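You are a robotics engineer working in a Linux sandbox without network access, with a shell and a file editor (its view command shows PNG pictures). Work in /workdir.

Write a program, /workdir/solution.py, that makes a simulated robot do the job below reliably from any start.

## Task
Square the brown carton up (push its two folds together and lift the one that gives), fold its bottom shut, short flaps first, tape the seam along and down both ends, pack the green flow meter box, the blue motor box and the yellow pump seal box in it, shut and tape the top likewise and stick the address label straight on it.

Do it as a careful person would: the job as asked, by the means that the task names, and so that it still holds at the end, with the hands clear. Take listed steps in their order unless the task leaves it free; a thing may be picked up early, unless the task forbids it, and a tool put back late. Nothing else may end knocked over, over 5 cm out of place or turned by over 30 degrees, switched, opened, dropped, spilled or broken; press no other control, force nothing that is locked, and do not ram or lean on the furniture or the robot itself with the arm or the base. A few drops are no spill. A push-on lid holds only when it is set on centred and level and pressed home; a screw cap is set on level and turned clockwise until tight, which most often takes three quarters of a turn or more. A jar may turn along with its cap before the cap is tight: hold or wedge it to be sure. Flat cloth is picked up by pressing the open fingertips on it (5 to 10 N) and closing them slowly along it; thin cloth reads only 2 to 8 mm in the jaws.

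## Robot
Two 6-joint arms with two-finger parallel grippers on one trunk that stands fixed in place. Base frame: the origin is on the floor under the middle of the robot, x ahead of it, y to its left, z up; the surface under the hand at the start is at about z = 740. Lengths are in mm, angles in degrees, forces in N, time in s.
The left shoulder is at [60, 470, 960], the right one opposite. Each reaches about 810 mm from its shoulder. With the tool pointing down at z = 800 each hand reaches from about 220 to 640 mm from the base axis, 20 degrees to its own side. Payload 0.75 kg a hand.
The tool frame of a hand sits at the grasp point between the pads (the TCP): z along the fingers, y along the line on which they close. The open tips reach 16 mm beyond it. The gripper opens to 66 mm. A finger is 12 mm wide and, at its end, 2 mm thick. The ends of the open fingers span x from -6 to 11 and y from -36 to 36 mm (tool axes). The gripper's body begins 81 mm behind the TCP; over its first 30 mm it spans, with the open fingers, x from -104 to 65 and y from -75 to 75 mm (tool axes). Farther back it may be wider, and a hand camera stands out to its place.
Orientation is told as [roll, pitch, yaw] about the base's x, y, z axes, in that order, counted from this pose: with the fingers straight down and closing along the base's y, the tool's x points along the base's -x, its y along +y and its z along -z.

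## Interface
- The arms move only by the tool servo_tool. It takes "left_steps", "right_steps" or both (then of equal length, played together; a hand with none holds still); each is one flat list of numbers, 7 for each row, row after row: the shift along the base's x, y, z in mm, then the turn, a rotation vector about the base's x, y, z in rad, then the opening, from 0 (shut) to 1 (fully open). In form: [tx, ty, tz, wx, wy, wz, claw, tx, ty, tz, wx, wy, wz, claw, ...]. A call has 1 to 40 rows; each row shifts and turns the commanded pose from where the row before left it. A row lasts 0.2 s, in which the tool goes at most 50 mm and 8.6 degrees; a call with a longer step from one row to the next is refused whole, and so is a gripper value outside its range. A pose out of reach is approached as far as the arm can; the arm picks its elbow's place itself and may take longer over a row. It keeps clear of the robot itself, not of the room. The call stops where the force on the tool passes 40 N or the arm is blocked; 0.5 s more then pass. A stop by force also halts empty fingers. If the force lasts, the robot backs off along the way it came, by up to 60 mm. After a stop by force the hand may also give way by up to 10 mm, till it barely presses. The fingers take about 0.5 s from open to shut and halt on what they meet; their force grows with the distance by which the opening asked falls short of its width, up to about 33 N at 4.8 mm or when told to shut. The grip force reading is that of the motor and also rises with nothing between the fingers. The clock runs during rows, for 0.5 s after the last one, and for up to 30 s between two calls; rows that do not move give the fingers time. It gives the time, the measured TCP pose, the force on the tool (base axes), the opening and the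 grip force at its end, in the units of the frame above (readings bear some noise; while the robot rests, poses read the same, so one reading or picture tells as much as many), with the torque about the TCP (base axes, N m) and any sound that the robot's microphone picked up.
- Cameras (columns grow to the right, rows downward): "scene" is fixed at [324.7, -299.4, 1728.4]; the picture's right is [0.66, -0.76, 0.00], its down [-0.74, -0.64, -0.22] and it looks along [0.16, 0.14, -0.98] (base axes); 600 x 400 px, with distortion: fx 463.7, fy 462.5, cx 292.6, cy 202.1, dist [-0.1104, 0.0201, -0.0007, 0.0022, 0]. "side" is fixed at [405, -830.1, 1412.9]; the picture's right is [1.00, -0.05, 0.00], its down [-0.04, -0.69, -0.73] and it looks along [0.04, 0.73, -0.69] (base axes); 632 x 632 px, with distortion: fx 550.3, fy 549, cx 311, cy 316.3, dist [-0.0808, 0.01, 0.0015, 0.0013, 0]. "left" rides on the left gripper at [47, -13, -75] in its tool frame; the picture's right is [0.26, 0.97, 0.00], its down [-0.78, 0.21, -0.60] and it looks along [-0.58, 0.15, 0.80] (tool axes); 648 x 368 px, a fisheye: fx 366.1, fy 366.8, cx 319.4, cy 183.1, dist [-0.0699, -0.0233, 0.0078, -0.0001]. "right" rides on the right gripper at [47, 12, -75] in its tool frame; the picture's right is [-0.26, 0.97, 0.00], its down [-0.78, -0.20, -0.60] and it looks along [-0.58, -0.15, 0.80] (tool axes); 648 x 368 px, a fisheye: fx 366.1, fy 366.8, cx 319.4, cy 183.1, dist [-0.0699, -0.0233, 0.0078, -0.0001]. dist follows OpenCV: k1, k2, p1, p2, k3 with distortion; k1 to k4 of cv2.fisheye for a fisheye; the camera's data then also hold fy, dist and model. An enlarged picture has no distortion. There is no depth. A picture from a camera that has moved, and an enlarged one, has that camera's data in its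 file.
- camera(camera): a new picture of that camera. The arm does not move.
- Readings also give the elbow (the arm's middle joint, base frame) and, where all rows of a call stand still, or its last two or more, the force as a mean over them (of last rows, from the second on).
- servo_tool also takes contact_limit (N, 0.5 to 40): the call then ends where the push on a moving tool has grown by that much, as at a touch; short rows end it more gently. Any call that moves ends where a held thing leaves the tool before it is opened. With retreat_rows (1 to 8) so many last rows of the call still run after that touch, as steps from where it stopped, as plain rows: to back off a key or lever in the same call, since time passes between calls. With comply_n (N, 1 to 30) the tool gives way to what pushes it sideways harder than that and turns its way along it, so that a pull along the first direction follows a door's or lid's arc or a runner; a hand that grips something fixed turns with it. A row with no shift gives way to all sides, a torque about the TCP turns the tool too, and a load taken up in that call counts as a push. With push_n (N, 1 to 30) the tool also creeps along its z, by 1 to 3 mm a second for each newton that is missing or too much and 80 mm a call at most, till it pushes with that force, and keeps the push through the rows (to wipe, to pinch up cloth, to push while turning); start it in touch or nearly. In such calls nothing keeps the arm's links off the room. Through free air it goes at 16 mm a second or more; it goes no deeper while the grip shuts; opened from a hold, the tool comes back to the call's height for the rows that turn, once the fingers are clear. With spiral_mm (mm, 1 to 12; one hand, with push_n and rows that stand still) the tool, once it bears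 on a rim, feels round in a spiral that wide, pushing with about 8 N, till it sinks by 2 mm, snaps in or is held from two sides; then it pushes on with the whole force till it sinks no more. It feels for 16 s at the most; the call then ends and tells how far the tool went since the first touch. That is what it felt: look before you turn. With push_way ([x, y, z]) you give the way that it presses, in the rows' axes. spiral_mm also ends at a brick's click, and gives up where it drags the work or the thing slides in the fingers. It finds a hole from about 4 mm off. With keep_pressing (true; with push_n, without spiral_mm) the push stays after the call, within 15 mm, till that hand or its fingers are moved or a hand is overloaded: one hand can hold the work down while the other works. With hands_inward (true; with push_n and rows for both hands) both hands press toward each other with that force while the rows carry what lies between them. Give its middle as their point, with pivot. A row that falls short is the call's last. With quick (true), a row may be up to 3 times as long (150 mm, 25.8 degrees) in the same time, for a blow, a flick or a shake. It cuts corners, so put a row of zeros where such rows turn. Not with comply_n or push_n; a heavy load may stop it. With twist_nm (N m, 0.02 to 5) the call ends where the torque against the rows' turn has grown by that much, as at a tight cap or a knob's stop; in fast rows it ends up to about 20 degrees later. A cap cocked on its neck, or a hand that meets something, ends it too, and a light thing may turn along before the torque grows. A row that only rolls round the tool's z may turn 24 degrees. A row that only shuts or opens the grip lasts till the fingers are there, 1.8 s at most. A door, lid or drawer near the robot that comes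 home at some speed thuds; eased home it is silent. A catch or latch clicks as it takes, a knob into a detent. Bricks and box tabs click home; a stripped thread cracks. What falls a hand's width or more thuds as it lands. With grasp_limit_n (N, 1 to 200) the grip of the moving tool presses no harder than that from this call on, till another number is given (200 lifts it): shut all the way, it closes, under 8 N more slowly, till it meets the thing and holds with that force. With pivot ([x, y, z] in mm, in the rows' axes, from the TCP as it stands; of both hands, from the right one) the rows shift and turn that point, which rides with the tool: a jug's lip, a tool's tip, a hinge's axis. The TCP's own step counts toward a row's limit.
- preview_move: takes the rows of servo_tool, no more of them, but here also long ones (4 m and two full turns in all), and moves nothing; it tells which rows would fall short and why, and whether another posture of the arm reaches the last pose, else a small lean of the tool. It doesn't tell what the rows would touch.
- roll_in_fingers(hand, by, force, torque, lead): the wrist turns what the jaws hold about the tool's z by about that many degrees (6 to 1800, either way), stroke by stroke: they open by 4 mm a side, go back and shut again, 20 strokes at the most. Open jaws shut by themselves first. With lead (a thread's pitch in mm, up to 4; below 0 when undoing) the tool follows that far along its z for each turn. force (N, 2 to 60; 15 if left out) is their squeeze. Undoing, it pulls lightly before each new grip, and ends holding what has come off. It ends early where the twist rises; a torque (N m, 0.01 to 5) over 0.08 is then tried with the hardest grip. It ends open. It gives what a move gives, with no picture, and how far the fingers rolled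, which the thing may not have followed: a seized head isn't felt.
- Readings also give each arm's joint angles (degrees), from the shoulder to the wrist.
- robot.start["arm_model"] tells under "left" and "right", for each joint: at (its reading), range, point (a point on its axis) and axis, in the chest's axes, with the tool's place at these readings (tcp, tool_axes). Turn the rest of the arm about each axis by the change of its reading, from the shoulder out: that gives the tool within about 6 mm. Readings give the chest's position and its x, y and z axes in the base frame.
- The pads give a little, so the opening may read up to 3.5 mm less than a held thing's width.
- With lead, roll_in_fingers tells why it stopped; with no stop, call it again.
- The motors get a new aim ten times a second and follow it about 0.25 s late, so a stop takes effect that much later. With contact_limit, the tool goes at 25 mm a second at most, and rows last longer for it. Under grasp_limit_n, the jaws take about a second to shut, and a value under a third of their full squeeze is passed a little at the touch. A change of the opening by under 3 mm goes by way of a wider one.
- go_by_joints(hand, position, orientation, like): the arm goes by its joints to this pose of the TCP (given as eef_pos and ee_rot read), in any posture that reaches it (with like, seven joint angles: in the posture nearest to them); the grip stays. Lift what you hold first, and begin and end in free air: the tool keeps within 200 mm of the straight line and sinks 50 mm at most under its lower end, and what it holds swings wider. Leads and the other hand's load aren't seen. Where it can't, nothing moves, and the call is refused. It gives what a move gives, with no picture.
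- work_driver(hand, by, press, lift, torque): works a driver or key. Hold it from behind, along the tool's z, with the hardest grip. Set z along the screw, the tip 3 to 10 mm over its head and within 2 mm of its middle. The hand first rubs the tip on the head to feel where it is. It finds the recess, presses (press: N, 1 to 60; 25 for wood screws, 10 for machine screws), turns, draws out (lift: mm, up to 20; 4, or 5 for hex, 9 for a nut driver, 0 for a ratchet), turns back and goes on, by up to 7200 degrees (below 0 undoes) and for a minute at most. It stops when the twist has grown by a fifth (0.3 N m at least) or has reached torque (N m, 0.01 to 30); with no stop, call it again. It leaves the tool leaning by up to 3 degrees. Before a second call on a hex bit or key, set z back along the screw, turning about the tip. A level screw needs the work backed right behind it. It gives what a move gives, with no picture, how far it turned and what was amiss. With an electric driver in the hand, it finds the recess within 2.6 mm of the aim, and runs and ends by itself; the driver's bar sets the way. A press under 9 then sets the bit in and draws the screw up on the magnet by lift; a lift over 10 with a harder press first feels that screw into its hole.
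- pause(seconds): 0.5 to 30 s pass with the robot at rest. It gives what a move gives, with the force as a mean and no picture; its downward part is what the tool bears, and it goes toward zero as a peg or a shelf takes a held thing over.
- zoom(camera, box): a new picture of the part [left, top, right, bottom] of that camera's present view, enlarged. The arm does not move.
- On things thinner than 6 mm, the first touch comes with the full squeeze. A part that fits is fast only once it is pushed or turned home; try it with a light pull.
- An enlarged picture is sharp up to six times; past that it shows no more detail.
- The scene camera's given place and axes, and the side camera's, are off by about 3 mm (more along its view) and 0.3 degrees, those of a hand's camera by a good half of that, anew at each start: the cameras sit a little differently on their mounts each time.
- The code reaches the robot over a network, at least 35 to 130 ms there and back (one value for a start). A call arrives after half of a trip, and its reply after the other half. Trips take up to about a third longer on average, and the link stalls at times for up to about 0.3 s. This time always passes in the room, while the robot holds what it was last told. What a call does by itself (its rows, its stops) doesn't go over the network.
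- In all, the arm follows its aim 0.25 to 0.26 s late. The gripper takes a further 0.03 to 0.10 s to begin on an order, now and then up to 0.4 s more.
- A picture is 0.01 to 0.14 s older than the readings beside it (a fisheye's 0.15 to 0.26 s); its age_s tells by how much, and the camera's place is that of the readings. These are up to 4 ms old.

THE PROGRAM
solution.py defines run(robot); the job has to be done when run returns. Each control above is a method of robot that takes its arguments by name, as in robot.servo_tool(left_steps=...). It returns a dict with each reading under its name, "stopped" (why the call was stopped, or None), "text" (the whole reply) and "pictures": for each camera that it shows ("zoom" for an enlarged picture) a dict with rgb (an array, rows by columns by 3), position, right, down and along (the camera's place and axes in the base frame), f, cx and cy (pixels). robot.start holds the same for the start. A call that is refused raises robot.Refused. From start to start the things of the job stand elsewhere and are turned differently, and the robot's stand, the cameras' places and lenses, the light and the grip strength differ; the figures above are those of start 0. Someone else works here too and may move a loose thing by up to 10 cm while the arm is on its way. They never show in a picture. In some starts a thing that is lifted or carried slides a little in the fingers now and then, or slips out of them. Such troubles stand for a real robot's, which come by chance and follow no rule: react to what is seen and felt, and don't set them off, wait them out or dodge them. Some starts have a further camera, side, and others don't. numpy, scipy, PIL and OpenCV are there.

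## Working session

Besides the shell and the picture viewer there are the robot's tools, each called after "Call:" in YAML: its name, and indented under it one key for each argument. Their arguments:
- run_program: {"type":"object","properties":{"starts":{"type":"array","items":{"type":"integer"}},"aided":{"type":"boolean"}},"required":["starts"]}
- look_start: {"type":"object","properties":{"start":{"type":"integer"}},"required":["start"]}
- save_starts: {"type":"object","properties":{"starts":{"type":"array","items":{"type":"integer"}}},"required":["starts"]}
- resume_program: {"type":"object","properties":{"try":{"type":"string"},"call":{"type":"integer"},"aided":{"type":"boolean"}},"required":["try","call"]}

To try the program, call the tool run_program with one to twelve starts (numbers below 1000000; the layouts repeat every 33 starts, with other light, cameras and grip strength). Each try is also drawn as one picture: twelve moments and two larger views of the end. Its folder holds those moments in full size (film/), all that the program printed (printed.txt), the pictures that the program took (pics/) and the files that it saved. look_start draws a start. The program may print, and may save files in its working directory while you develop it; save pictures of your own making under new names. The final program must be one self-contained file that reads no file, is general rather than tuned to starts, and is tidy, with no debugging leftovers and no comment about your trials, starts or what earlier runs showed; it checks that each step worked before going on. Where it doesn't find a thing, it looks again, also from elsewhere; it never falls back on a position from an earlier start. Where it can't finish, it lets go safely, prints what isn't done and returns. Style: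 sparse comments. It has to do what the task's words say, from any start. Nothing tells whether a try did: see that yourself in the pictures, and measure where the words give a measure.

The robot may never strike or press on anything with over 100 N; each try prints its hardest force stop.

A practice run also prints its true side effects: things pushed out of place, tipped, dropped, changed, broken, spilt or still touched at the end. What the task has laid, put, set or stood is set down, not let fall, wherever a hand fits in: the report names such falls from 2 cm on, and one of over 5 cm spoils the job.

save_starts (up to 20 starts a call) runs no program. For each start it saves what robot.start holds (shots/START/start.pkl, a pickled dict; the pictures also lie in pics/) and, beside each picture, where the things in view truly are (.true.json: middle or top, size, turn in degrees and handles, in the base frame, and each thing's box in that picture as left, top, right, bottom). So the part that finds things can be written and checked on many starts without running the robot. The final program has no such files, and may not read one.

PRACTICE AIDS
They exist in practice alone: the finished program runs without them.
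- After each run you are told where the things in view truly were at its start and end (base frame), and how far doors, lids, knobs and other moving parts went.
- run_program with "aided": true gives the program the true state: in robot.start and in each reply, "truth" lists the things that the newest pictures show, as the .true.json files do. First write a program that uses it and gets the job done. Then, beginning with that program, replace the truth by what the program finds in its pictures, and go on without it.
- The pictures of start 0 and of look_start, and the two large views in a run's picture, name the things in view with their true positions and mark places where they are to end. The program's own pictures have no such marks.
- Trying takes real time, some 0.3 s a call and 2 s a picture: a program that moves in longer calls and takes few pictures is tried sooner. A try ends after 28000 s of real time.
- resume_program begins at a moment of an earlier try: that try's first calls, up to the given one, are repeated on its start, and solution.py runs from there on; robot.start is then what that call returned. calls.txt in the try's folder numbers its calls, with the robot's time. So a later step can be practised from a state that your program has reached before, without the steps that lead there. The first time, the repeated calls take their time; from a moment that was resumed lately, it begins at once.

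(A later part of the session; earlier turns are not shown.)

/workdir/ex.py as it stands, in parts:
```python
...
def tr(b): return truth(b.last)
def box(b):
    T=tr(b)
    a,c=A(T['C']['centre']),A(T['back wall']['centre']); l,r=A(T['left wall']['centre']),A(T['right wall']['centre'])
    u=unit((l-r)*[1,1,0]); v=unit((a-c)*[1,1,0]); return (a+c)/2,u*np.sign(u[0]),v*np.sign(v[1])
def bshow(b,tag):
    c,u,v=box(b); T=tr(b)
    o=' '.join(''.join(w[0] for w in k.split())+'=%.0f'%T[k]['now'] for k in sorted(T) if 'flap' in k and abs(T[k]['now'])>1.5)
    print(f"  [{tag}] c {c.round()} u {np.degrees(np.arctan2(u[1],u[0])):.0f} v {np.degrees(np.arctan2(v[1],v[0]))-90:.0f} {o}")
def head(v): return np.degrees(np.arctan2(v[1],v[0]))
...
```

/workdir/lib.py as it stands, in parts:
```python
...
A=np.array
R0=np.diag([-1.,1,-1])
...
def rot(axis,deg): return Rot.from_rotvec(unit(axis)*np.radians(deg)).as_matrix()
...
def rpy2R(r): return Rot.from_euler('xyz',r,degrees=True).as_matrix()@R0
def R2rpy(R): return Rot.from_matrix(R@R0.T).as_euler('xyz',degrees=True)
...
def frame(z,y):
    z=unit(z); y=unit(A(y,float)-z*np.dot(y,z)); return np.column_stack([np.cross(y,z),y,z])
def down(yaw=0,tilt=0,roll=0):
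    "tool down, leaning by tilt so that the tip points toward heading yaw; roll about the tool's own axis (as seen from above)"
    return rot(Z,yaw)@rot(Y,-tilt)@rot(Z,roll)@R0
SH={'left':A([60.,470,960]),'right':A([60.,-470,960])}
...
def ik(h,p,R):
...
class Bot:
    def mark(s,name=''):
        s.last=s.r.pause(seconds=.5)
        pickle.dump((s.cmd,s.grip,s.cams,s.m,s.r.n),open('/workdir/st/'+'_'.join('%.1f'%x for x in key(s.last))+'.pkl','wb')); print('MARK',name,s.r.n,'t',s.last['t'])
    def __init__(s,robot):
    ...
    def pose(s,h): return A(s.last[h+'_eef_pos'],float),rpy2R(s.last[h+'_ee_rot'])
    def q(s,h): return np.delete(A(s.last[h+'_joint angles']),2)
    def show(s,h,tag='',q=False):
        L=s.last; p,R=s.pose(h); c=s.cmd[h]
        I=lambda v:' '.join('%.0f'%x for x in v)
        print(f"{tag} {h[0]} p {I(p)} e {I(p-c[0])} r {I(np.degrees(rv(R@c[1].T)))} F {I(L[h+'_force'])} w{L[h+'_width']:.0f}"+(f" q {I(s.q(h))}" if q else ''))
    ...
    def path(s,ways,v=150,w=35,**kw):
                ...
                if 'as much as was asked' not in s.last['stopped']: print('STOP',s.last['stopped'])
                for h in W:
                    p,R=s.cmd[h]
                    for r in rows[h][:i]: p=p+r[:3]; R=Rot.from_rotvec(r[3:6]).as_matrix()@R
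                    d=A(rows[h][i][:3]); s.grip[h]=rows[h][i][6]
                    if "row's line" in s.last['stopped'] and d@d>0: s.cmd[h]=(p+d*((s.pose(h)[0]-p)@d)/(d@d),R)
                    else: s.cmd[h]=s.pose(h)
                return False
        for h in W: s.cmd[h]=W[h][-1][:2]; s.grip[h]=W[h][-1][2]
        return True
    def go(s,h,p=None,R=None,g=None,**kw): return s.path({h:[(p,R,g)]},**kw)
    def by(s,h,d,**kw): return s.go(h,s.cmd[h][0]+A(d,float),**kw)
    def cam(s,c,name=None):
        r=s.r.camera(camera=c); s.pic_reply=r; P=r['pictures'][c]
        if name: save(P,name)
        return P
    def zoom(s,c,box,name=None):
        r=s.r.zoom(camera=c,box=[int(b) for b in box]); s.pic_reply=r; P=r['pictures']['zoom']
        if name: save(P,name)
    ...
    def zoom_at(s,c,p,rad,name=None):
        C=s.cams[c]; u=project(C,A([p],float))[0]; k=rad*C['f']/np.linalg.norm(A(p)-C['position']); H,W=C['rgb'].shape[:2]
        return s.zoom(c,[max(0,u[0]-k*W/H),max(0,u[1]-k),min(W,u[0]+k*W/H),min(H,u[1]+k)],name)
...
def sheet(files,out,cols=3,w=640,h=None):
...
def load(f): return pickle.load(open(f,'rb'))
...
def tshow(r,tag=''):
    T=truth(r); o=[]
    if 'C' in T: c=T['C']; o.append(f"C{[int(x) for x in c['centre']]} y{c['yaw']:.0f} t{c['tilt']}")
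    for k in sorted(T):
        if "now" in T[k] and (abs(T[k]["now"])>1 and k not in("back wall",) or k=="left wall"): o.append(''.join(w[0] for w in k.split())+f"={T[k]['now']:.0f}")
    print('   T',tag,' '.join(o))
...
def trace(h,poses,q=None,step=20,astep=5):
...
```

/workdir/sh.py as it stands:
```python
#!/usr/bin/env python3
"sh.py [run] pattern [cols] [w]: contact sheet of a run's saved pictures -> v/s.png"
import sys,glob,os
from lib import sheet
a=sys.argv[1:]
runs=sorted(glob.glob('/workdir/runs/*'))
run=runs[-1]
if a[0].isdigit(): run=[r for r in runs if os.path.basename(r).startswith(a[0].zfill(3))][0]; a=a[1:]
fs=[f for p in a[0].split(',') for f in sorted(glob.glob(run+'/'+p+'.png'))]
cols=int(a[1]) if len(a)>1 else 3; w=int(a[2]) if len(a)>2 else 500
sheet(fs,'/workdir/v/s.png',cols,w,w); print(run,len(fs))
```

```bash
cd /workdir
cat >> ex.py <<'E'
def onflap(hinge,e,th,r,R,gap=4):
    a=np.radians(th); return hinge+r*(e*np.sin(a)+Z*np.cos(a))+gap*(Z*np.sin(a)-e*np.cos(a))-16*R[:,2],R
E
cat > solution.py <<'E'
import sys; sys.path.insert(0,'/workdir')
from ex import *
def run(robot):
    b=Bot(robot); h='right'
    b.cam('scene'); b.last=b.r.pause(seconds=.5)
    def pic(n): b.zoom_at('side',[430,-140,930],230,n)
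    c,u,v=box(b); n=np.cross(v,Z); bshow(b,'start'); print(b.q('left'),b.q('right'))
    RL=down(head(u)-25,50,0); RR=down(head(u)+90,12)
    hl=c-u*105+Z*47.2; hr=c+u*105+Z*47.2
    def both(th,gap=4,up=0,r=62): 
        a=onflap(hl,n,th,r,RL,gap); d=onflap(hr,-n,th,r,RR,gap+4*np.cos(np.radians(th)))
        return {'left':[(a[0]+Z*up,a[1],0.)],'right':[(d[0]+Z*up,d[1],0.)]}
    b.go('left',[220,0,1100],RL,0.)
    b.path(both(0,25,70)); b.path(both(0,25))
    for th in (0,20,40,60,80,100,112):
        b.path(both(th),v=60); bshow(b,th); b.show('left'); b.show('right')
        if th in(40,100): pic('a%03d'%th)
    b.path(both(90),v=60);b.path(both(65),v=60); b.path(both(50,10,20),v=80); b.path({'left':[(b.cmd['left'][0]+[-90,40,70],)],'right':[(b.cmd['right'][0]+[0,0,70],)]}); bshow(b,'rest')
    b.mark('short')
    c,u,v=box(b); n=np.cross(Z,u)
    RL=down(head(u)-75,50,0); RR=down(head(u)+75,45)
    hl=c+v*80+Z*50.5; hr=c-v*80+Z*50.5
    def both(th,gap=4,up=0,r=62): 
        a=onflap(hl,-n,th,r,RL,gap); d=onflap(hr,n,th,r,RR,gap)
        return {'left':[(a[0]+Z*up,a[1],0.)],'right':[(d[0]+Z*up,d[1],0.)]}
    b.path(both(0,45,70)); b.path(both(0,25))
    for th in (0,15,30,45,60,75,90):
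        ok=b.path(both(th,r=62-th/9),v=60); bshow(b,th); b.show('left'); b.show('right')
        if th in(30,90): pic('b%03d'%th)
        if not ok: break
    b.mark('long')
E
```

```text
(no output)
```

Call:
resume_program:
  try: "024_start5"
  call: 88
  aided: true

```text
start 5: the program crashed; ended at 114 s after 3 calls; force stops 0; side effects: none; picture: runs/031_start5/film.png
truly, at the start (base frame, mm): brown carton middle [380.0, -180.0, 742.0], turned -90.0 degrees; green flow meter box middle [337.0, 102.0, 759.0], turned -162.0 degrees; brown carton inside top [335.0, -180.0, 823.0], turned -90.0 degrees; blue motor box middle [365.0, 189.0, 760.0], turned -115.0 degrees; yellow pump seal box middle [535.0, -29.0, 754.0], turned -147.0 degrees; address label middle [468.0, 110.0, 815.0], turned -90.0 degrees; brown carton back wall middle [380.0, -340.0, 751.0], turned to 178.0 degrees (shut 90.0, open 0.0); brown carton back top flap middle [471.0, -340.0, 751.0], turned to 0.0 degrees (shut 90.0, open 0.0); brown carton back bottom flap middle [289.0, -340.0, 751.0], turned to 0.0 degrees (shut 90.0, open 0.0); label feeder middle [501.0, 110.0, 777.0], turned -90.0 degrees; brown carton left wall middle [380.0, -155.0, 748.0], turned to 2.0 degrees (shut 90.0, open 0.0); brown carton front top flap middle [471.0, -180.0, 742.0], turned to 0.0 degrees (shut 90.0, open 0.0); brown carton left top flap middle [467.0, -155.0, 748.0], turned to 0.0 degrees (shut 90.0, open 0.0); brown carton front bottom flap middle [289.0, -180.0, 742.0], turned to 0.0 degrees (shut 90.0, open 0.0); brown carton left bottom flap middle [293.0, -155.0, 748.0], turned to 0.0 degrees (shut 90.0, open 0.0); red tape gun middle [399.0, -616.0, 769.0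], turned 10.0 degrees
truly, at the end (base frame, mm): brown carton middle [412.0, -66.0, 871.0], turned 179.0 degrees; green flow meter box middle [337.0, 102.0, 759.0], turned -162.0 degrees; brown carton inside top [411.0, -148.0, 916.0], turned 179.0 degrees; blue motor box middle [365.0, 189.0, 760.0], turned -115.0 degrees; yellow pump seal box middle [539.0, -24.0, 754.0], turned -148.0 degrees; address label middle [468.0, 110.0, 815.0], turned -90.0 degrees; brown carton left bottom flap middle [498.0, -148.0, 959.0], turned to 6.5 degrees (shut 90.0, open 0.0); brown carton left wall middle [503.0, -149.0, 871.0], turned to 79.3 degrees (shut 90.0, open 0.0); brown carton front bottom flap middle [413.0, -65.0, 963.0], turned to -1.4 degrees (shut 90.0, open 0.0); brown carton back bottom flap middle [379.0, -227.0, 963.0], turned to -1.2 degrees (shut 90.0, open 0.0); brown carton back wall middle [379.0, -227.0, 871.0], turned to 100.7 degrees (shut 90.0, open 0.0); brown carton right bottom flap middle [289.0, -143.0, 959.0], turned to 0.0 degrees (shut 90.0, open 0.0); brown carton left top flap middle [502.0, -149.0, 784.0], turned to 1.2 degrees (shut 90.0, open 0.0); brown carton right wall middle [289.0, -144.0, 871.0], turned to 79.3 degrees (shut 90.0, open 0.0); brown carton front top flap middle [412.0, -66.0, 780.0], turned to 0.2 degrees (shut 90.0, open 0.0); brown carton back top flap middle [379.0, -226.0, 780.0], turned to 1.1 degrees (shut 90.0, open 0.0)
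truly, parts that move: brown carton back wall turns from 90 (shut) to 0 (open) degrees: 178 at the start, 100.7 to 178 on the way, 100.7 at the end; brown carton back top flap turns from 90 (shut) to 0 (open) degrees: 0 at the start, 0 to 1.1 on the way, 1.1 at the end; brown carton back bottom flap turns from 90 (shut) to 0 (open) degrees: 0 at the start, -1.2 to 0 on the way, -1.2 at the end; brown carton left wall turns from 90 (shut) to 0 (open) degrees: 2 at the start, 2 to 79.3 on the way, 79.3 at the end; brown carton front top flap turns from 90 (shut) to 0 (open) degrees: 0 at the start, 0 to 0.2 on the way, 0.2 at the end; brown carton left top flap turns from 90 (shut) to 0 (open) degrees: 0 at the start, 0 to 1.2 on the way, 1.2 at the end; brown carton front bottom flap turns from 90 (shut) to 0 (open) degrees: 0 at the start, -1.4 to 0 on the way, -1.4 at the end; brown carton left bottom flap turns from 90 (shut) to 0 (open) degrees: 0 at the start, 0 to 6.5 on the way, 6.5 at the end
state mismatch 0.10000000000002274
  [start] c [ 396. -146.  871.] u -1 v -12 lbf=6
[ 45.4  -7.8 102.2  -1.1  66.4   5.3] [35.3 35.7 48.  -0.8 87.9 34.6]
Traceback (most recent call last):
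  File "solution.py", line 14, in run
    b.path(both(0,25,70)); b.path(both(0,25))
    ~~~~~~^^^^^^^^^^^^^^^
  File "/workdir/lib.py", line 85, in path
    raise RuntimeError(f'unreachable {h} {[w[0].round() for w in W[h]]} {None if t is None else (t.min(0).round(),t.max(0).round())}')
RuntimeError: unreachable right [array([ 529., -158., 1066.])] None
```

```bash
cd /workdir && cat > dry.py <<'E'
"dry.py t cx cy cz yaw : kinematic dry run of solution.py from the mark saved at time t"
import sys,glob,os,runpy
from lib import *
import lib,ex
f=[f for f in glob.glob('/workdir/st/*.pkl') if abs(float(os.path.basename(f).split('_')[0])-float(sys.argv[1]))<.11]
f=max(f,key=os.path.getmtime); st=pickle.load(open(f,'rb')); k=[float(x) for x in os.path.basename(f)[:-4].split('_')]
c=A([float(x) for x in sys.argv[2:5]]); u=rot(Z,float(sys.argv[5]))@X
ex.box=lambda b:(c,u,np.cross(Z,u)); ex.bshow=lambda b,t:None; Bot.show=lambda *a,**k:None; lib.save=lambda *a:None
Bot.mark=lambda s,n='':print('mark',n,'t %.0f'%s.r.r.t,s.q('left').round(),s.q('right').round())
class Fake:
    Refused=RuntimeError
    def __init__(s):
        s.t=k[0]; s.p=dict(st[0]); s.q={h:ik(h,*s.p[h])[0] for h in SH}
        for h in SH:
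            if h in st[3].get('q',{}): s.q[h]=st[3]['q'][h]
        s.start=s.read(); s.start['left_eef_pos']=k[1:4]; s.start['right_eef_pos']=k[4:7]
    def read(s):
        r={'t':s.t,'stopped':None,'pictures':{**st[2],'zoom':st[2]['scene']}}
        for h in SH: r.update({h+'_eef_pos':s.p[h][0],h+'_ee_rot':R2rpy(s.p[h][1]),h+'_joint angles':np.insert(s.q[h],2,0),h+'_width':30,h+'_force':[0,0,0]})
        return r
    def servo_tool(s,**kw):
        for h in SH:
            rows=A(kw.get(h+'_steps',[])).reshape(-1,7)
            for r in rows:
                n=(s.p[h][0]+r[:3],Rot.from_rotvec(r[3:6]).as_matrix()@s.p[h][1]); s.q[h]=trace(h,[s.p[h],n],s.q[h])[-1]; s.p[h]=n
        s.t+=.6+.2*max(len(kw.get(h+'_steps',[])) for h in SH)/7
        return s.read()
    def go_by_joints(s,hand,position,orientation,like):
        s.p[hand]=(A(position),rpy2R(orientation)); s.q[hand]=np.delete(like,2); s.t+=3; return s.read()
    def __getattr__(s,k): return lambda **kw:s.read()
runpy.run_path('/workdir/solution.py')['run'](Fake()); print('dry ok')
E
sed -i "s|        pickle.dump((s.cmd,s.grip,s.cams,s.m,s.r.n)|        s.m['q']={h:s.q(h) for h in SH}\n        pickle.dump((s.cmd,s.grip,s.cams,s.m,s.r.n)|" lib.py
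sed -i 's|RR=down(head(u)+90,12)|RR=down(head(u)+75,22)|; s|b.path(both(0,25,70)); b.path(both(0,25))|b.path(both(0,25,45)); b.path(both(0,25))|' solution.py
./py dry.py 110.5 396 -146 871 -1 2>&1 | tail -4
```

```text
[ 46.09  -8.47 103.8   -2.3   64.79   6.7 ] [35.41 34.84 46.81 -0.94 88.4  34.97]
mark short t 129 [ 86.  30.  58. -46.  68.  69.] [ 33.  19.  65.  14.  80. -42.]
mark long t 139 [ 55.  39.  69.  35.  28. -45.] [ 27.   5. 121.  61.  36. -92.]
dry ok
```

Call:
resume_program:
  try: "024_start5"
  call: 88
  aided: true

```text
start 5: the program ran to its end; ended at 142 s after 28 calls; force stops 0; side effects: pk carton back bottom is still touched; pk carton front bottom is still touched; picture: runs/032_start5/film.png
truly, at the start (base frame, mm): brown carton middle [380.0, -180.0, 742.0], turned -90.0 degrees; green flow meter box middle [337.0, 102.0, 759.0], turned -162.0 degrees; brown carton inside top [335.0, -180.0, 823.0], turned -90.0 degrees; blue motor box middle [365.0, 189.0, 760.0], turned -115.0 degrees; yellow pump seal box middle [535.0, -29.0, 754.0], turned -147.0 degrees; address label middle [468.0, 110.0, 815.0], turned -90.0 degrees; brown carton back wall middle [380.0, -340.0, 751.0], turned to 178.0 degrees (shut 90.0, open 0.0); brown carton back top flap middle [471.0, -340.0, 751.0], turned to 0.0 degrees (shut 90.0, open 0.0); brown carton back bottom flap middle [289.0, -340.0, 751.0], turned to 0.0 degrees (shut 90.0, open 0.0); label feeder middle [501.0, 110.0, 777.0], turned -90.0 degrees; brown carton left wall middle [380.0, -155.0, 748.0], turned to 2.0 degrees (shut 90.0, open 0.0); brown carton front top flap middle [471.0, -180.0, 742.0], turned to 0.0 degrees (shut 90.0, open 0.0); brown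 carton left top flap middle [467.0, -155.0, 748.0], turned to 0.0 degrees (shut 90.0, open 0.0); brown carton front bottom flap middle [289.0, -180.0, 742.0], turned to 0.0 degrees (shut 90.0, open 0.0); brown carton left bottom flap middle [293.0, -155.0, 748.0], turned to 0.0 degrees (shut 90.0, open 0.0); red tape gun middle [399.0, -616.0, 769.0], turned 10.0 degrees
truly, at the end (base frame, mm): brown carton middle [461.0, -61.0, 871.0], turned 167.0 degrees; green flow meter box middle [337.0, 102.0, 759.0], turned -162.0 degrees; brown carton inside top [442.0, -141.0, 916.0], turned 167.0 degrees; blue motor box middle [365.0, 189.0, 760.0], turned -115.0 degrees; yellow pump seal box middle [539.0, -24.0, 754.0], turned -148.0 degrees; address label middle [468.0, 110.0, 815.0], turned -90.0 degrees; brown carton front bottom flap middle [460.0, -63.0, 963.0], turned to 2.1 degrees (shut 90.0, open 0.0); brown carton back bottom flap middle [424.0, -219.0, 963.0], turned to 2.8 degrees (shut 90.0, open 0.0); brown carton left bottom flap middle [525.0, -161.0, 953.0], turned to 32.0 degrees (shut 90.0, open 0.0); brown carton back wall middle [423.0, -221.0, 871.0], turned to 90.1 degrees (shut 90.0, open 0.0); brown carton right bottom flap middle [357.0, -121.0, 954.0], turned to 28.6 degrees (shut 90.0, open 0.0); brown carton left wall middle [546.0, -166.0, 871.0], turned to 89.9 degrees (shut 90.0, open 0.0); brown carton right wall middle [338.0, -117.0, 871.0], turned to 89.9 degrees (shut 90.0, open 0.0); brown carton front top flap middle [461.0, -62.0, 780.0], turned to 0.5 degrees (shut 90.0, open 0.0); brown carton left top flap middle [545.0, -165.0, 784.0], turned to 1.2 degrees (shut 90.0, open 0.0); brown carton back top flap middle [423.0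, -221.0, 780.0], turned to -1.0 degrees (shut 90.0, open 0.0)
truly, parts that move: brown carton back wall turns from 90 (shut) to 0 (open) degrees: 178 at the start, 90.1 to 178 on the way, 90.1 at the end; brown carton back top flap turns from 90 (shut) to 0 (open) degrees: 0 at the start, -2.1 to 7.3 on the way, -1 at the end; brown carton back bottom flap turns from 90 (shut) to 0 (open) degrees: 0 at the start, -6.3 to 2.8 on the way, 2.8 at the end; brown carton left wall turns from 90 (shut) to 0 (open) degrees: 2 at the start, 2 to 89.9 on the way, 89.9 at the end; brown carton front top flap turns from 90 (shut) to 0 (open) degrees: 0 at the start, -5 to 4.5 on the way, 0.5 at the end; brown carton left top flap turns from 90 (shut) to 0 (open) degrees: 0 at the start, 0 to 1.2 on the way, 1.2 at the end; brown carton front bottom flap turns from 90 (shut) to 0 (open) degrees: 0 at the start, -8.1 to 2.8 on the way, 2.1 at the end; brown carton left bottom flap turns from 90 (shut) to 0 (open) degrees: 0 at the start, 0 to 65.8 on the way, 32 at the end
state mismatch 0.10000000000002274
  [start] c [ 396. -146.  871.] u -1 v -12 lbf=6
[ 45.4  -7.8 102.2  -1.1  66.4   5.3] [35.3 35.7 48.  -0.8 87.9 34.6]
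  [0] c [ 396. -146.  871.] u -1 v -12 lbf=7
 l p 277 -136 987 e 1 2 -3 r 1 0 -1 F -4 18 -2 w0
 r p 507 -157 986 e 0 -1 -9 r 0 2 0 F 15 8 2 w0
  [20] c [ 396. -149.  872.] u -1 v -13 lbf=17 rbf=8
 l p 287 -144 987 e -10 -2 -2 r 1 0 -2 F -7 18 -1 w0
 r p 491 -157 988 e 6 -5 -6 r 0 2 -0 F 16 7 0 w0
  [40] c [ 394. -153.  871.] u 0 v -12 bbf=-2 fbf=-3 lbf=26 rbf=21
 l p 299 -153 983 e -17 -7 4 r 0 0 -2 F -8 15 2 w0
 r p 476 -159 983 e 11 -11 -2 r 0 1 -1 F 16 4 1 w0
  [60] c [ 392. -154.  871.] u 0 v -11 bbf=-6 btf=4 fbf=-7 lbf=40 rbf=37
 l p 313 -156 974 e -17 -7 11 r -1 -0 -2 F -8 17 5 w0
 r p 464 -156 976 e 15 -12 7 r 1 -0 -1 F 15 3 6 w0
  [80] c [ 386. -158.  871.] u 1 v -6 bbf=-6 btf=7 fbf=-6 lbf=51 rbf=54
 l p 320 -160 963 e -19 -9 20 r -1 -1 -3 F -10 17 11 w0
 r p 458 -155 964 e 18 -12 16 r 2 -1 -2 F 13 2 10 w0
  [100] c [ 386. -162.  870.] u 1 v -6 bbf=-6 fbf=-6 ftf=-4 lbf=54 rbf=52
 l p 320 -165 965 e -21 -14 43 r -2 -3 -4 F -5 -10 25 w0
 r p 461 -153 958 e 23 -11 32 r 3 -3 -2 F 13 2 18 w0
  [112] c [ 386. -164.  870.] u 1 v -6 bbf=-5 fbf=-8 ftf=-5 lbf=59 rbf=51
 l p 320 -165 965 e -17 -15 56 r -2 -4 -4 F -6 -11 31 w0
 r p 463 -152 953 e 22 -9 41 r 3 -3 -2 F 6 -3 29 w0
  [rest] c [ 402. -154.  871.] u -3 v -4 ftf=2 lbf=32 rbf=28
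MARK short 107 t 131.8
  [0] c [ 402. -156.  871.] u -2 v -4 lbf=32 rbf=28
 l p 408 -56 991 e 3 3 -3 r 1 1 -1 F -10 12 -3 w0
 r p 388 -252 998 e -5 -2 3 r 0 1 1 F -6 -3 -2 w0
  [15] c [ 414. -158.  871.] u -5 v -5 bbf=3 fbf=3 lbf=32 rbf=29
 l p 420 -61 990 e 17 14 -1 r 1 1 1 F -10 21 1 w0
 r p 398 -249 997 e 3 -15 5 r 0 0 -1 F -7 -13 3 w0
  [30] c [ 429. -157.  871.] u -8 v -8 bbf=3 fbf=3 lbf=32 rbf=29
 l p 440 -61 990 e 36 28 5 r 1 0 3 F -10 28 5 w0
 r p 408 -246 997 e 14 -27 11 r 1 -1 -3 F -9 -21 11 w0
  [45] c [ 438. -149.  871.] u -11 v -11 bbf=3 btf=-2 fbf=3 ftf=4 lbf=32 rbf=29
 l p 462 -54 966 e 59 46 -9 r 2 1 5 F -8 30 0 w0
 r p 413 -238 996 e 18 -30 20 r 1 -1 -4 F -13 -25 17 w0
STOP stopped in row 2 (left hand): the arm was blocked (hand on something outside); the commanded pose is now the measured one
  [60] c [ 442. -141.  871.] u -13 v -13 bbf=3 fbf=2 lbf=32 rbf=29
 l p 479 -48 953 e 0 0 0 r 0 0 0 F 7 -6 2 w0
 r p 416 -230 990 e 0 0 0 r 0 0 0 F -2 -1 -1 w0
MARK long 116 t 142.1
```

```bash
cd /workdir && python3 sh.py 032 'a*,b*' 3 600
```

```text
/workdir/runs/032_start5 3
```

View /workdir/v/s.png

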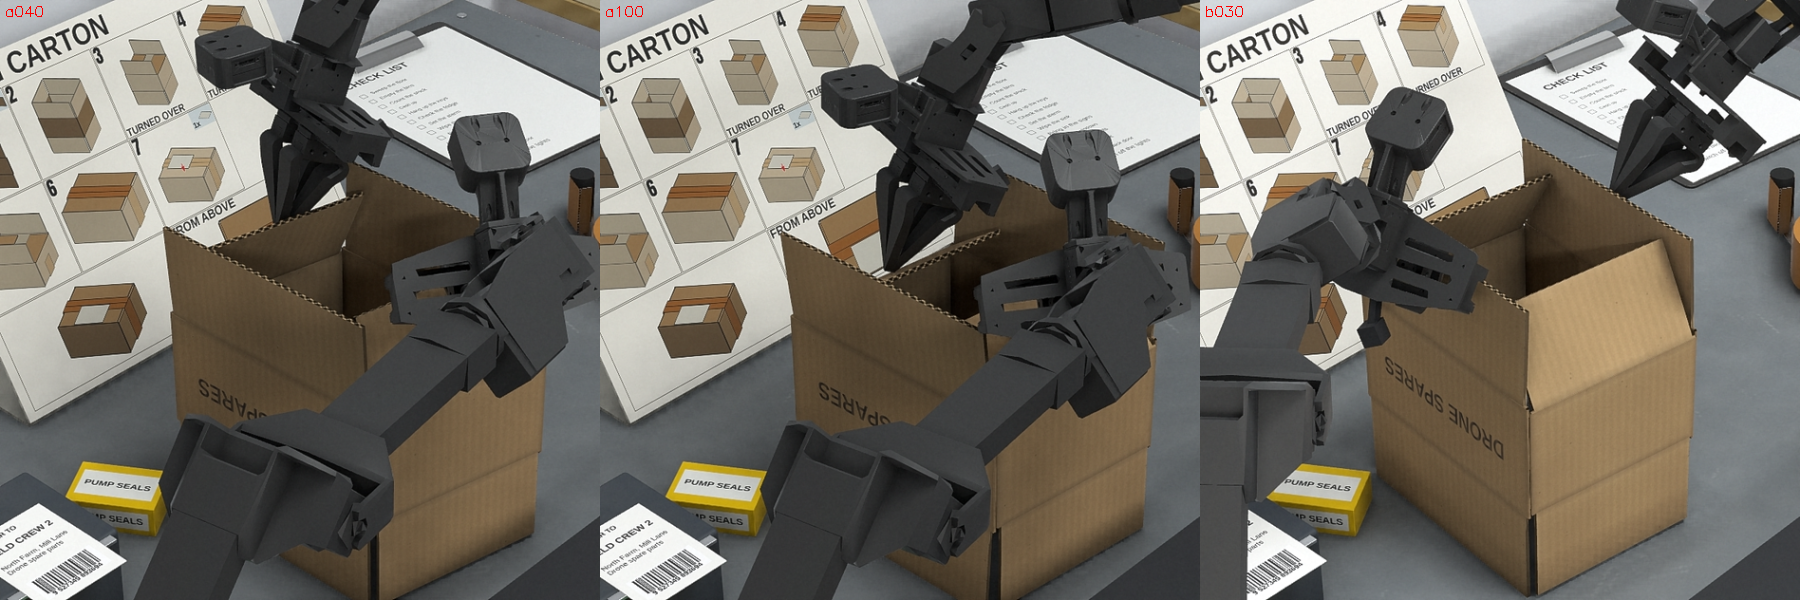

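```bash
cd /workdir
cat runs/022_start5/solution.py; cat runs/013_start5/printed.txt | tail -30; tail -12 runs/022_start5/printed.txt; grep -n "" runs/013_start5/calls.txt | sed -n '18,40p' | cut -c1-100
```

```text
import sys; sys.path.insert(0,'/workdir')
from lib import *
def run(robot):
    b=Bot(robot); h='right'; b.cam('scene'); T=truth(b.pic_reply)
    yaw=T['C']['yaw']; n=rot(Z,yaw+90)@X; w=A(T['back wall']['centre']); print(w,yaw)
    R=frame(n,-Z); hinge=w-n*50.5
    P=(hinge-n*125+Z*3,R); S=ik(h,*P); print(S)
    W=A([465,-150,740.]); Rf=R0; pf=W+[0,-81.75,182.5]
    way=[P,(hinge+n*6+Z*3,R),(hinge+Z*70,R),(pf+[-40,0,90],rot(Z,-20)@frame(-Z,-n)),(pf+Z*30,Rf),(pf,Rf)]
    for q in S:
        t=trace(h,way,q); print(t.min(0),t.max(0))
    b.go(h,b.cmd[h][0]*[1,1,0]+Z*1060,g=.7)
    b.path({h:[([230,-230,1020],frame(n-Z*.8,-Z)),P]}); b.show(h,'pre',True); b.cam(h,'a0'); b.zoom_at('side',w,200,'a1')
    b.go(h,hinge-n*50+Z*3,v=80); b.go(h,g=.15); b.go(h,*way[1],v=40); b.show(h,'in',True)
    b.go(h,g=0.); b.zoom_at('side',w,200,'a2'); tshow(b.pic_reply); b.show(h,'grip')
    b.mark('grip')
    b.go(h,*way[2],v=60); b.zoom_at('side',w,250,'a3'); tshow(b.pic_reply)
    b.path({h:way[3:5]},v=80); b.zoom_at('side',W+Z*130,250,'a4'); tshow(b.pic_reply); b.show(h,'hang',True)
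    b.go(h,pf,v=30); b.show(h,'down'); b.go(h,g=.5); b.by(h,[0,0,130],v=80); b.zoom_at('side',W+Z*130,250,'a5'); tshow(b.pic_reply)
    b.mark('stand')
state mismatch 1.2000000000000313
16.6 r p 381 -422 802 e -1 -14 -1 r 0 -0 -2 F 4 -10 -3 w66
   T  C[382, -189, 744] y-90 t1 lw=15
40 r p 375 -385 856 e -6 -8 -4 r 0 1 -1 F -1 -5 -5 w66
   T  C[382, -188, 744] y-91 t1 lw=42
60 r p 377 -344 890 e -2 -9 -3 r 0 0 -1 F -1 -5 -1 w66
   T  C[382, -189, 744] y-91 t1 lw=62
75 r p 378 -305 907 e 1 -9 4 r 0 -0 -1 F -6 -8 7 w66
   T  C[382, -189, 745] y-90 t2 lw=78
85 r p 379 -276 910 e 2 -7 9 r 1 -1 -1 F -8 -9 13 w66
   T  C[382, -189, 745] y-90 t2 lw=90
MARK a 22 t 36.0
   T  C[382, -188, 742] y-90 t0 lw=90 rw=90
 r p 377 -231 903 e 1 -4 5 r 1 -1 -1 F -3 -4 6 w66
   T  C[382, -188, 742] y-90 t0 lw=106 rw=106
 r p 372 -193 885 e -2 -6 -0 r 0 -0 -0 F -5 -7 2 w66
   T  C[379, -186, 742] y-91 t0 lw=122 rw=122
 r p 372 -159 866 e -0 -7 3 r 0 -0 -1 F -7 -9 8 w66
   T  C[379, -177, 742] y-91 t0 ltf=1 lw=135 rw=135
MARK b 29 t 45.6
   T  C[379, -177, 742] y-91 t0 ltf=1 lw=122
   T  C[381, -178, 742] y-91 t0 ltf=1 lw=107
   T  C[381, -178, 742] y-91 t0 ltf=1 lw=90
   T  C[381, -178, 742] y-91 t0 ltf=1 lw=83
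   T  C[381, -178, 742] y-91 t0 ltf=1 lw=80
   T  C[381, -178, 742] y-91 t0 ltf=1 lw=80
MARK c 37 t 56.0
pre r p 207 -206 910 e 2 -3 4 r -1 2 1 F 2 -5 4 w46 q 101 26 138 -79 92 73
in r p 333 -206 908 e -3 -1 2 r -1 1 1 F -3 -6 4 w10 q 74 27 137 -105 84 74
   T  C[429, -179, 744] y-87 t1 ltf=1 lw=80 rw=80
grip r p 334 -206 908 e -3 -0 2 r -1 1 1 F -4 -4 4 w3
MARK grip 48 t 70.0
   T  C[419, -183, 802] y-88 t5 bbf=1 ltf=1 lw=79 rw=79
   T  C[607, -146, 871] y-176 t89 bbf=-4 btf=-4 lw=26 rw=26
hang r p 460 -232 966 e -6 -0 14 r 1 -1 1 F -10 -8 15 w3 q 31 22 78 0 79 29
STOP stopped in row 5 (right hand): the force on the tool passed its limit at 41 N (the readings are from after the stop); the commanded pose is now the measured one
down r p 462 -221 968 e 0 0 0 r 0 0 0 F -4 -2 2 w2
   T  C[603, -183, 871] y165 t90 bbf=-14 lw=60 rw=60
MARK stand 57 t 84.0
18:18 32.1 s servo_tool
19:19 33.5 s servo_tool
20:20 34.8 s servo_tool
21:21 34.9 s camera
22:22 36.0 s pause
23:23 37.2 s servo_tool
24:24 38.9 s servo_tool
25:25 40.7 s servo_tool
26:26 42.5 s servo_tool
27:27 44.3 s servo_tool
28:28 44.4 s camera
29:29 45.6 s pause
30:30 47.6 s servo_tool
31:31 49.4 s servo_tool
32:32 50.9 s servo_tool
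33:33 52.3 s servo_tool
34:34 53.7 s servo_tool
35:35 54.7 s servo_tool
36:36 54.8 s camera
37:37 56.0 s pause
```

```bash
cd /workdir && python3 - <<'E'
s=open('lib.py').read()
s=s.replace("        for h in W: s.cmd[h]=W[h][-1][:2]; s.grip[h]=W[h][-1][2]\n        return True",
"""        for h in W: s.cmd[h]=W[h][-1][:2]; s.grip[h]=W[h][-1][2]
        with open('log.pkl','ab') as f:
            for h in W: pickle.dump((h,s.cmd[h],s.pose(h),s.q(h),s.last[h+'_force'],s.last.get(h+'_ft_torque'),s.grip[h]),f)
        return True
    def track(s,want,off,gain=.8,lim=28,**kw):
        "one step toward measured poses; off keeps the learnt lag"
        ok=s.path({h:[(w[0]+off.setdefault(h,np.zeros(3)),*w[1:])] for h,w in want.items()},**kw)
        for h,w in want.items():
            o=off[h]+gain*(w[0]-s.pose(h)[0]); off[h]=o*min(1,lim/np.linalg.norm(o))
        return ok""")
open('lib.py','w').write(s)
E
cat > solution.py <<'E'
import sys; sys.path.insert(0,'/workdir')
from ex import *
def run(robot):
    b=Bot(robot); h='right'; b.cam('scene'); b.last=b.r.pause(seconds=.5)
    T=tr(b); c=A(T['C']['centre']); c[2]=740; yaw=T['C']['yaw']; u=rot(Z,yaw)@X; c=c+u*3
    def RH(t): return rot(Z,yaw+90)@rot(X,t)@R0
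    def hook(th,t,below,sq):
        a=np.radians(th); R=RH(t); return c+u*(105+160*np.cos(a)-sq)+Z*(4+160*np.sin(a)-below)-16*R[:,2]+33*R[:,1],R
    for th in (138,144,149):
        b.go(h,*hook(th,16,26,6),v=40); b.show(h); tshow(b.last)
    b.cam('side','a02')
    for th,below in ((130,24),(115,24),(100,20),(90,14),(80,10)):
        b.go(h,*hook(th,15,below,0),v=80)
    b.by(h,[0,0,60]); tshow(b.last)
    b.mark('square')
    T=tr(b); yaw=T['C']['yaw']; n=rot(Z,yaw+90)@X; w=A(T['back wall']['centre'])
    R=frame(n,-Z); hinge=w-n*50.5
    b.go(h,b.cmd[h][0]*[1,1,0]+Z*1040,g=.7)
    b.path({h:[([230,-230,1020],frame(n-Z*.8,-Z)),(hinge-n*125+Z*3,R)],'left':[([300,150,1050],down(-30,20)),(None,)]})
    b.go(h,hinge-n*45+Z*3,v=80); b.go(h,g=0.); b.show(h,'grip'); tshow(b.last)
    W=A([385,-115,740.]); psi=-30; Q=rot(Z,psi); pf=W+Q@A([0,-81.75,131+50.5+45]); Rf=Q@R0
    b.path({h:[(b.cmd[h][0]+Z*110,),(pf+[-10,-20,90],rot(Z,-30)@frame(-Z,-n)),(pf+Z*30,Rf)]},v=110); b.show(h,'hang',True)
    b.by(h,[0,0,-70],v=25,contact_limit=4); b.show(h,'down'); b.go(h,g=.5); b.by(h,[0,0,80],v=80); b.cam('scene','a3'); b.last=b.r.pause(seconds=.5); bshow(b,'stand')
    b.mark('stand')
E
```

```text
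(no output)
```

Call:
resume_program:
  try: "013_start5"
  call: 29
  aided: true

```text
start 5: the program ran to its end; ended at 84 s after 24 calls; force stops 2, the hardest at 41 N; side effects: none; picture: runs/033_start5/film.png
truly, at the start (base frame, mm): brown carton middle [380.0, -180.0, 742.0], turned -90.0 degrees; green flow meter box middle [337.0, 102.0, 759.0], turned -162.0 degrees; brown carton inside top [335.0, -180.0, 823.0], turned -90.0 degrees; blue motor box middle [365.0, 189.0, 760.0], turned -115.0 degrees; yellow pump seal box middle [535.0, -29.0, 754.0], turned -147.0 degrees; address label middle [468.0, 110.0, 815.0], turned -90.0 degrees; brown carton back wall middle [380.0, -340.0, 751.0], turned to 178.0 degrees (shut 90.0, open 0.0); brown carton back top flap middle [471.0, -340.0, 751.0], turned to 0.0 degrees (shut 90.0, open 0.0); brown carton back bottom flap middle [289.0, -340.0, 751.0], turned to 0.0 degrees (shut 90.0, open 0.0); label feeder middle [501.0, 110.0, 777.0], turned -90.0 degrees; brown carton left wall middle [380.0, -155.0, 748.0], turned to 2.0 degrees (shut 90.0, open 0.0); brown carton front top flap middle [471.0, -180.0, 742.0], turned to 0.0 degrees (shut 90.0, open 0.0); brown carton left top flap middle [467.0, -155.0, 748.0], turned to 0.0 degrees (shut 90.0, open 0.0); brown carton front bottom flap middle [289.0, -180.0, 742.0], turned to 0.0 degrees (shut 90.0, open 0.0); brown carton left bottom flap middle [293.0, -155.0, 748.0], turned to 0.0 degrees (shut 90.0, open 0.0); red tape gun middle [399.0, -616.0, 769.0], turned 10.0 degrees
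truly, at the end (base frame, mm): brown carton middle [445.0, -55.0, 871.0], turned 151.0 degrees; green flow meter box middle [337.0, 102.0, 759.0], turned -162.0 degrees; brown carton inside top [406.0, -126.0, 916.0], turned 151.0 degrees; blue motor box middle [365.0, 189.0, 760.0], turned -115.0 degrees; yellow pump seal box middle [573.0, 4.0, 754.0], turned -154.0 degrees; address label middle [468.0, 110.0, 815.0], turned -90.0 degrees; brown carton back bottom flap middle [359.0, -194.0, 963.0], turned to -0.5 degrees (shut 90.0, open 0.0); brown carton right bottom flap middle [309.0, -72.0, 959.0], turned to -0.0 degrees (shut 90.0, open 0.0); brown carton back wall middle [359.0, -194.0, 871.0], turned to 93.0 degrees (shut 90.0, open 0.0); brown carton left bottom flap middle [495.0, -176.0, 959.0], turned to 0.0 degrees (shut 90.0, open 0.0); brown carton front bottom flap middle [445.0, -55.0, 963.0], turned to 0.4 degrees (shut 90.0, open 0.0); brown carton right wall middle [308.0, -72.0, 871.0], turned to 87.0 degrees (shut 90.0, open 0.0); brown carton left wall middle [495.0, -176.0, 871.0], turned to 87.0 degrees (shut 90.0, open 0.0); brown carton back top flap middle [359.0, -194.0, 780.0], turned to 0.2 degrees (shut 90.0, open 0.0); brown carton right top flap middle [309.0, -72.0, 784.0], turned to -0.0 degrees (shut 90.0, open 0.0); brown carton left top flap middle [495.0, -176.0, 784.0], turned to 1.2 degrees (shut 90.0, open 0.0)
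truly, parts that move: brown carton back wall turns from 90 (shut) to 0 (open) degrees: 178 at the start, 45 to 178 on the way, 93 at the end; brown carton back top flap turns from 90 (shut) to 0 (open) degrees: 0 at the start, 0 to 0.2 on the way, 0.2 at the end; brown carton back bottom flap turns from 90 (shut) to 0 (open) degrees: 0 at the start, -4.5 to 0 on the way, -0.5 at the end; brown carton left wall turns from 90 (shut) to 0 (open) degrees: 2 at the start, 2 to 135 on the way, 87 at the end; brown carton front top flap turns from 90 (shut) to 0 (open) degrees: 0 at the start, 0 to 0.1 on the way, 0.1 at the end; brown carton left top flap turns from 90 (shut) to 0 (open) degrees: 0 at the start, 0 to 1.3 on the way, 1.2 at the end; brown carton front bottom flap turns from 90 (shut) to 0 (open) degrees: 0 at the start, 0 to 0.4 on the way, 0.4 at the end; brown carton left bottom flap turns from 90 (shut) to 0 (open) degrees: 0 at the start, 0 to 0 on the way, 0 at the end
state mismatch 0.9000000000000696
 r p 385 -137 866 e 5 -5 17 r 1 -1 -1 F -10 -13 20 w66
   T  C[391, -156, 742] y-93 t0 lw=135 rw=135
STOP stopped in row 3 (right hand): the force on the tool passed its limit at 40 N (the readings are from after the stop); the commanded pose is now the measured one
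 r p 391 -128 867 e 0 0 0 r 0 0 0 F -1 -1 1 w66
   T  C[398, -146, 742] y-93 t0 lw=135 rw=135
STOP stopped in row 6 (right hand): the force on the tool passed its limit at 41 N (the readings are from after the stop); the commanded pose is now the measured one
 r p 398 -119 867 e 0 0 0 r 0 0 0 F 0 2 1 w66
   T  C[405, -136, 742] y-92 t0 lw=135 rw=135
   T  C[391, -163, 742] y-90 t0 ltf=1 lw=92 rw=92
MARK square 42 t 59.8
grip r p 296 -159 913 e 1 0 5 r -1 1 1 F -3 -1 1 w3
   T  C[388, -163, 746] y-91 t2 ltf=1 lw=90 rw=90
hang r p 348 -186 1004 e 4 -0 8 r -0 -1 1 F 3 1 3 w2 q 45 9 89 -1 82 74
down r p 347 -185 960 e 3 0 0 r -0 -1 1 F -3 -3 -1 w2
  [stand] c [ 402. -124.  871.] u -29 v -32 
MARK stand 53 t 83.8
```

```bash
cd /workdir
cat >> ex.py <<'E'
def finger(tip,R,w,e):
    "pose that puts the outer corner of the finger on the side e at tip"
    y=R[:,1]*np.sign(R[:,1]@e); return tip-16*R[:,2]-y*(w/2+2),R,w/66
def shortway(c,u,th,gap=2,up=0,zh=47.2):
    v=np.cross(Z,u); out={}; a=np.radians(th); r=64-th/12; w=np.clip(th-30,0,60)
    for h,e,s,lean in (('left',u,-1,np.interp(th,[0,90,120],[25,22,12])),('right',-u,1,np.interp(th,[0,60],[-8,0]))):
        R=rot(np.cross(e,Z),lean)@down(head(v*s),12)
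        tip=c-e*105+Z*(zh+up)+v*s*8+r*(e*np.sin(a)+Z*np.cos(a))+gap*(Z*np.sin(a)-e*np.cos(a))
        out[h]=finger(tip,R,w,e)
    return out
E
cat > solution.py <<'E'
import sys; sys.path.insert(0,'/workdir')
from ex import *
def run(robot):
    b=Bot(robot); b.cam('scene'); b.last=b.r.pause(seconds=.5)
    def pic(n): b.zoom_at('side',[400,-120,930],230,n)
    c,u,v=box(b); bshow(b,'start')
    P=lambda d:{h:[w] for h,w in d.items()}
    b.go('right',b.cmd['right'][0]+[40,-60,10],g=0.)
    b.path(P(shortway(c,u,0,30,45))); b.path(P(shortway(c,u,0,22)))
    off={}
    for th in (0,20,40,60,80,100,118):
        b.track(shortway(c,u,th),off,v=70); bshow(b,th); print('     ',off['left'].round(),off['right'].round())
        if th in(60,118): pic('a%03d'%th)
    b.track(shortway(c,u,122),off); bshow(b,'end'); b.show('left'); b.show('right')
    low={h:(*b.cmd[h],b.grip[h]) for h in SH}
    b.mark('held')
    for t in (0,5,15,30):
        if t: b.path(P(low),v=100); b.last=b.r.pause(seconds=t); bshow(b,'held%d'%t)
        b.path(P(shortway(c,u,90,45)),v=100); bshow(b,'rest'); b.last=b.r.pause(seconds=3); bshow(b,'rest+3')
    b.mark('short')
E
./py dry.py 83.8 402 -124 871 -29 2>&1 | tail -3
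```

```text
mark held t 97 [ 64.  45.  52.   3.  66. -57.] [ 34.  29.  78.   6.  62. -30.]
mark short t 107 [ 65.  39.  53.  -3.  63. -55.] [ 35.  25.  71.   5.  73. -27.]
dry ok
```

Call:
resume_program:
  try: "033_start5"
  call: 53
  aided: true

```text
start 5: the program ran to its end; ended at 180 s after 31 calls; force stops 2, the hardest at 41 N; side effects: pk carton right bottom is still touched; picture: runs/034_start5/film.png
truly, at the start (base frame, mm): brown carton middle [380.0, -180.0, 742.0], turned -90.0 degrees; green flow meter box middle [337.0, 102.0, 759.0], turned -162.0 degrees; brown carton inside top [335.0, -180.0, 823.0], turned -90.0 degrees; blue motor box middle [365.0, 189.0, 760.0], turned -115.0 degrees; yellow pump seal box middle [535.0, -29.0, 754.0], turned -147.0 degrees; address label middle [468.0, 110.0, 815.0], turned -90.0 degrees; brown carton back wall middle [380.0, -340.0, 751.0], turned to 178.0 degrees (shut 90.0, open 0.0); brown carton back top flap middle [471.0, -340.0, 751.0], turned to 0.0 degrees (shut 90.0, open 0.0); brown carton back bottom flap middle [289.0, -340.0, 751.0], turned to 0.0 degrees (shut 90.0, open 0.0); label feeder middle [501.0, 110.0, 777.0], turned -90.0 degrees; brown carton left wall middle [380.0, -155.0, 748.0], turned to 2.0 degrees (shut 90.0, open 0.0); brown carton front top flap middle [471.0, -180.0, 742.0], turned to 0.0 degrees (shut 90.0, open 0.0); brown carton left top flap middle [467.0, -155.0, 748.0], turned to 0.0 degrees (shut 90.0, open 0.0); brown carton front bottom flap middle [289.0, -180.0, 742.0], turned to 0.0 degrees (shut 90.0, open 0.0); brown carton left bottom flap middle [293.0, -155.0, 748.0], turned to 0.0 degrees (shut 90.0, open 0.0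); red tape gun middle [399.0, -616.0, 769.0], turned 10.0 degrees
truly, at the end (base frame, mm): brown carton middle [386.0, -5.0, 871.0], turned 148.0 degrees; green flow meter box middle [337.0, 102.0, 759.0], turned -162.0 degrees; brown carton inside top [343.0, -75.0, 916.0], turned 148.0 degrees; blue motor box middle [365.0, 189.0, 760.0], turned -115.0 degrees; yellow pump seal box middle [573.0, 4.0, 754.0], turned -154.0 degrees; address label middle [468.0, 110.0, 815.0], turned -90.0 degrees; brown carton back bottom flap middle [294.0, -142.0, 963.0], turned to -0.9 degrees (shut 90.0, open 0.0); brown carton right bottom flap middle [283.0, -39.0, 918.0], turned to 90.7 degrees (shut 90.0, open 0.0); brown carton left bottom flap middle [405.0, -113.0, 945.0], turned to 49.5 degrees (shut 90.0, open 0.0); brown carton back wall middle [294.0, -141.0, 871.0], turned to 92.1 degrees (shut 90.0, open 0.0); brown carton front bottom flap middle [387.0, -5.0, 963.0], turned to -1.2 degrees (shut 90.0, open 0.0); brown carton left wall middle [431.0, -130.0, 871.0], turned to 87.9 degrees (shut 90.0, open 0.0); brown carton right wall middle [250.0, -17.0, 871.0], turned to 87.9 degrees (shut 90.0, open 0.0); brown carton back top flap middle [295.0, -141.0, 780.0], turned to 0.7 degrees (shut 90.0, open 0.0); brown carton left top flap middle [430.0, -130.0, 784.0], turned to 1.1 degrees (shut 90.0, open 0.0); brown carton right top flap middle [250.0, -16.0, 784.0], turned to -0.0 degrees (shut 90.0, open 0.0)
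truly, parts that move: brown carton back wall turns from 90 (shut) to 0 (open) degrees: 178 at the start, 45 to 178 on the way, 92.1 at the end; brown carton back top flap turns from 90 (shut) to 0 (open) degrees: 0 at the start, -6.7 to 2.2 on the way, 0.7 at the end; brown carton back bottom flap turns from 90 (shut) to 0 (open) degrees: 0 at the start, -4.5 to 0 on the way, -0.9 at the end; brown carton left wall turns from 90 (shut) to 0 (open) degrees: 2 at the start, 2 to 135 on the way, 87.9 at the end; brown carton front top flap turns from 90 (shut) to 0 (open) degrees: 0 at the start, 0 to 16.1 on the way, 16.1 at the end; brown carton left top flap turns from 90 (shut) to 0 (open) degrees: 0 at the start, 0 to 1.3 on the way, 1.1 at the end; brown carton front bottom flap turns from 90 (shut) to 0 (open) degrees: 0 at the start, -1.3 to 0.4 on the way, -1.2 at the end; brown carton left bottom flap turns from 90 (shut) to 0 (open) degrees: 0 at the start, 0 to 87.9 on the way, 49.5 at the end
state mismatch 0.6000000000000512
  [start] c [ 402. -124.  871.] u -29 v -32 
  [0] c [ 400. -124.  872.] u -29 v -32 lbf=4 rbf=2
      [2. 0. 6.] [-6.  1.  8.]
  [20] c [ 403. -134.  873.] u -29 v -34 lbf=17 rbf=12
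      [12.  4.  8.] [-14.   9.   9.]
  [40] c [ 400. -130.  872.] u -30 v -33 lbf=33 rbf=38
      [19.  7.  9.] [-20.  16.   9.]
  [60] c [ 398. -122.  871.] u -31 v -33 lbf=53 rbf=60
      [16.  7.  5.] [-17.  12.   1.]
  [80] c [ 400. -120.  871.] u -31 v -33 lbf=74 rbf=91
      [ 6.  8. -3.] [-7.  2. -6.]
  [100] c [ 398. -114.  871.] u -32 v -35 btf=-3 lbf=87 rbf=134
      [ -7.   4. -13.] [  4. -13. -14.]
  [118] c [ 404. -106.  870.] u -32 v -34 ftf=14 lbf=88 rbf=138
      [-20.  -3. -20.] [  8. -19. -19.]
  [end] c [ 406. -105.  869.] u -32 v -34 ftf=16 lbf=88 rbf=138
 l p 351 -75 921 e 52 12 40 r -3 -3 3 F 8 8 25 w57
 r p 469 -134 934 e -23 50 46 r 5 -1 5 F -18 5 32 w57
MARK held 69 t 101.0
  [rest] c [ 378. -110.  871.] u -31 v -34 lbf=49 rbf=94
  [rest+3] c [ 378. -110.  871.] u -31 v -34 lbf=49 rbf=90
  [held5] c [381. -94. 870.] u -28 v -31 btf=-7 lbf=82 rbf=140
  [rest] c [365. -96. 871.] u -33 v -34 lbf=50 rbf=95
  [rest+3] c [364. -96. 871.] u -33 v -34 lbf=50 rbf=92
  [held15] c [352. -93. 875.] u -31 v -33 btf=2 lbf=50 rbf=144
  [rest] c [348. -79. 871.] u -31 v -33 lbf=50 rbf=93
  [rest+3] c [348. -79. 871.] u -31 v -33 lbf=50 rbf=92
  [held30] c [342. -81. 871.] u -31 v -34 btf=2 lbf=50 rbf=135
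  [rest] c [340. -73. 871.] u -32 v -34 lbf=50 rbf=94
  [rest+3] c [340. -73. 871.] u -32 v -34 lbf=50 rbf=91
MARK short 84 t 179.8
```

```bash
cd /workdir && python3 -c "
from lib import *
import glob
sheet(sorted(glob.glob('runs/034_start5/a*.png'))+[sorted(glob.glob('runs/034_start5/film/*'))[-1]],'v/s.png',3,620,620)"
```

```text
(no output)
```

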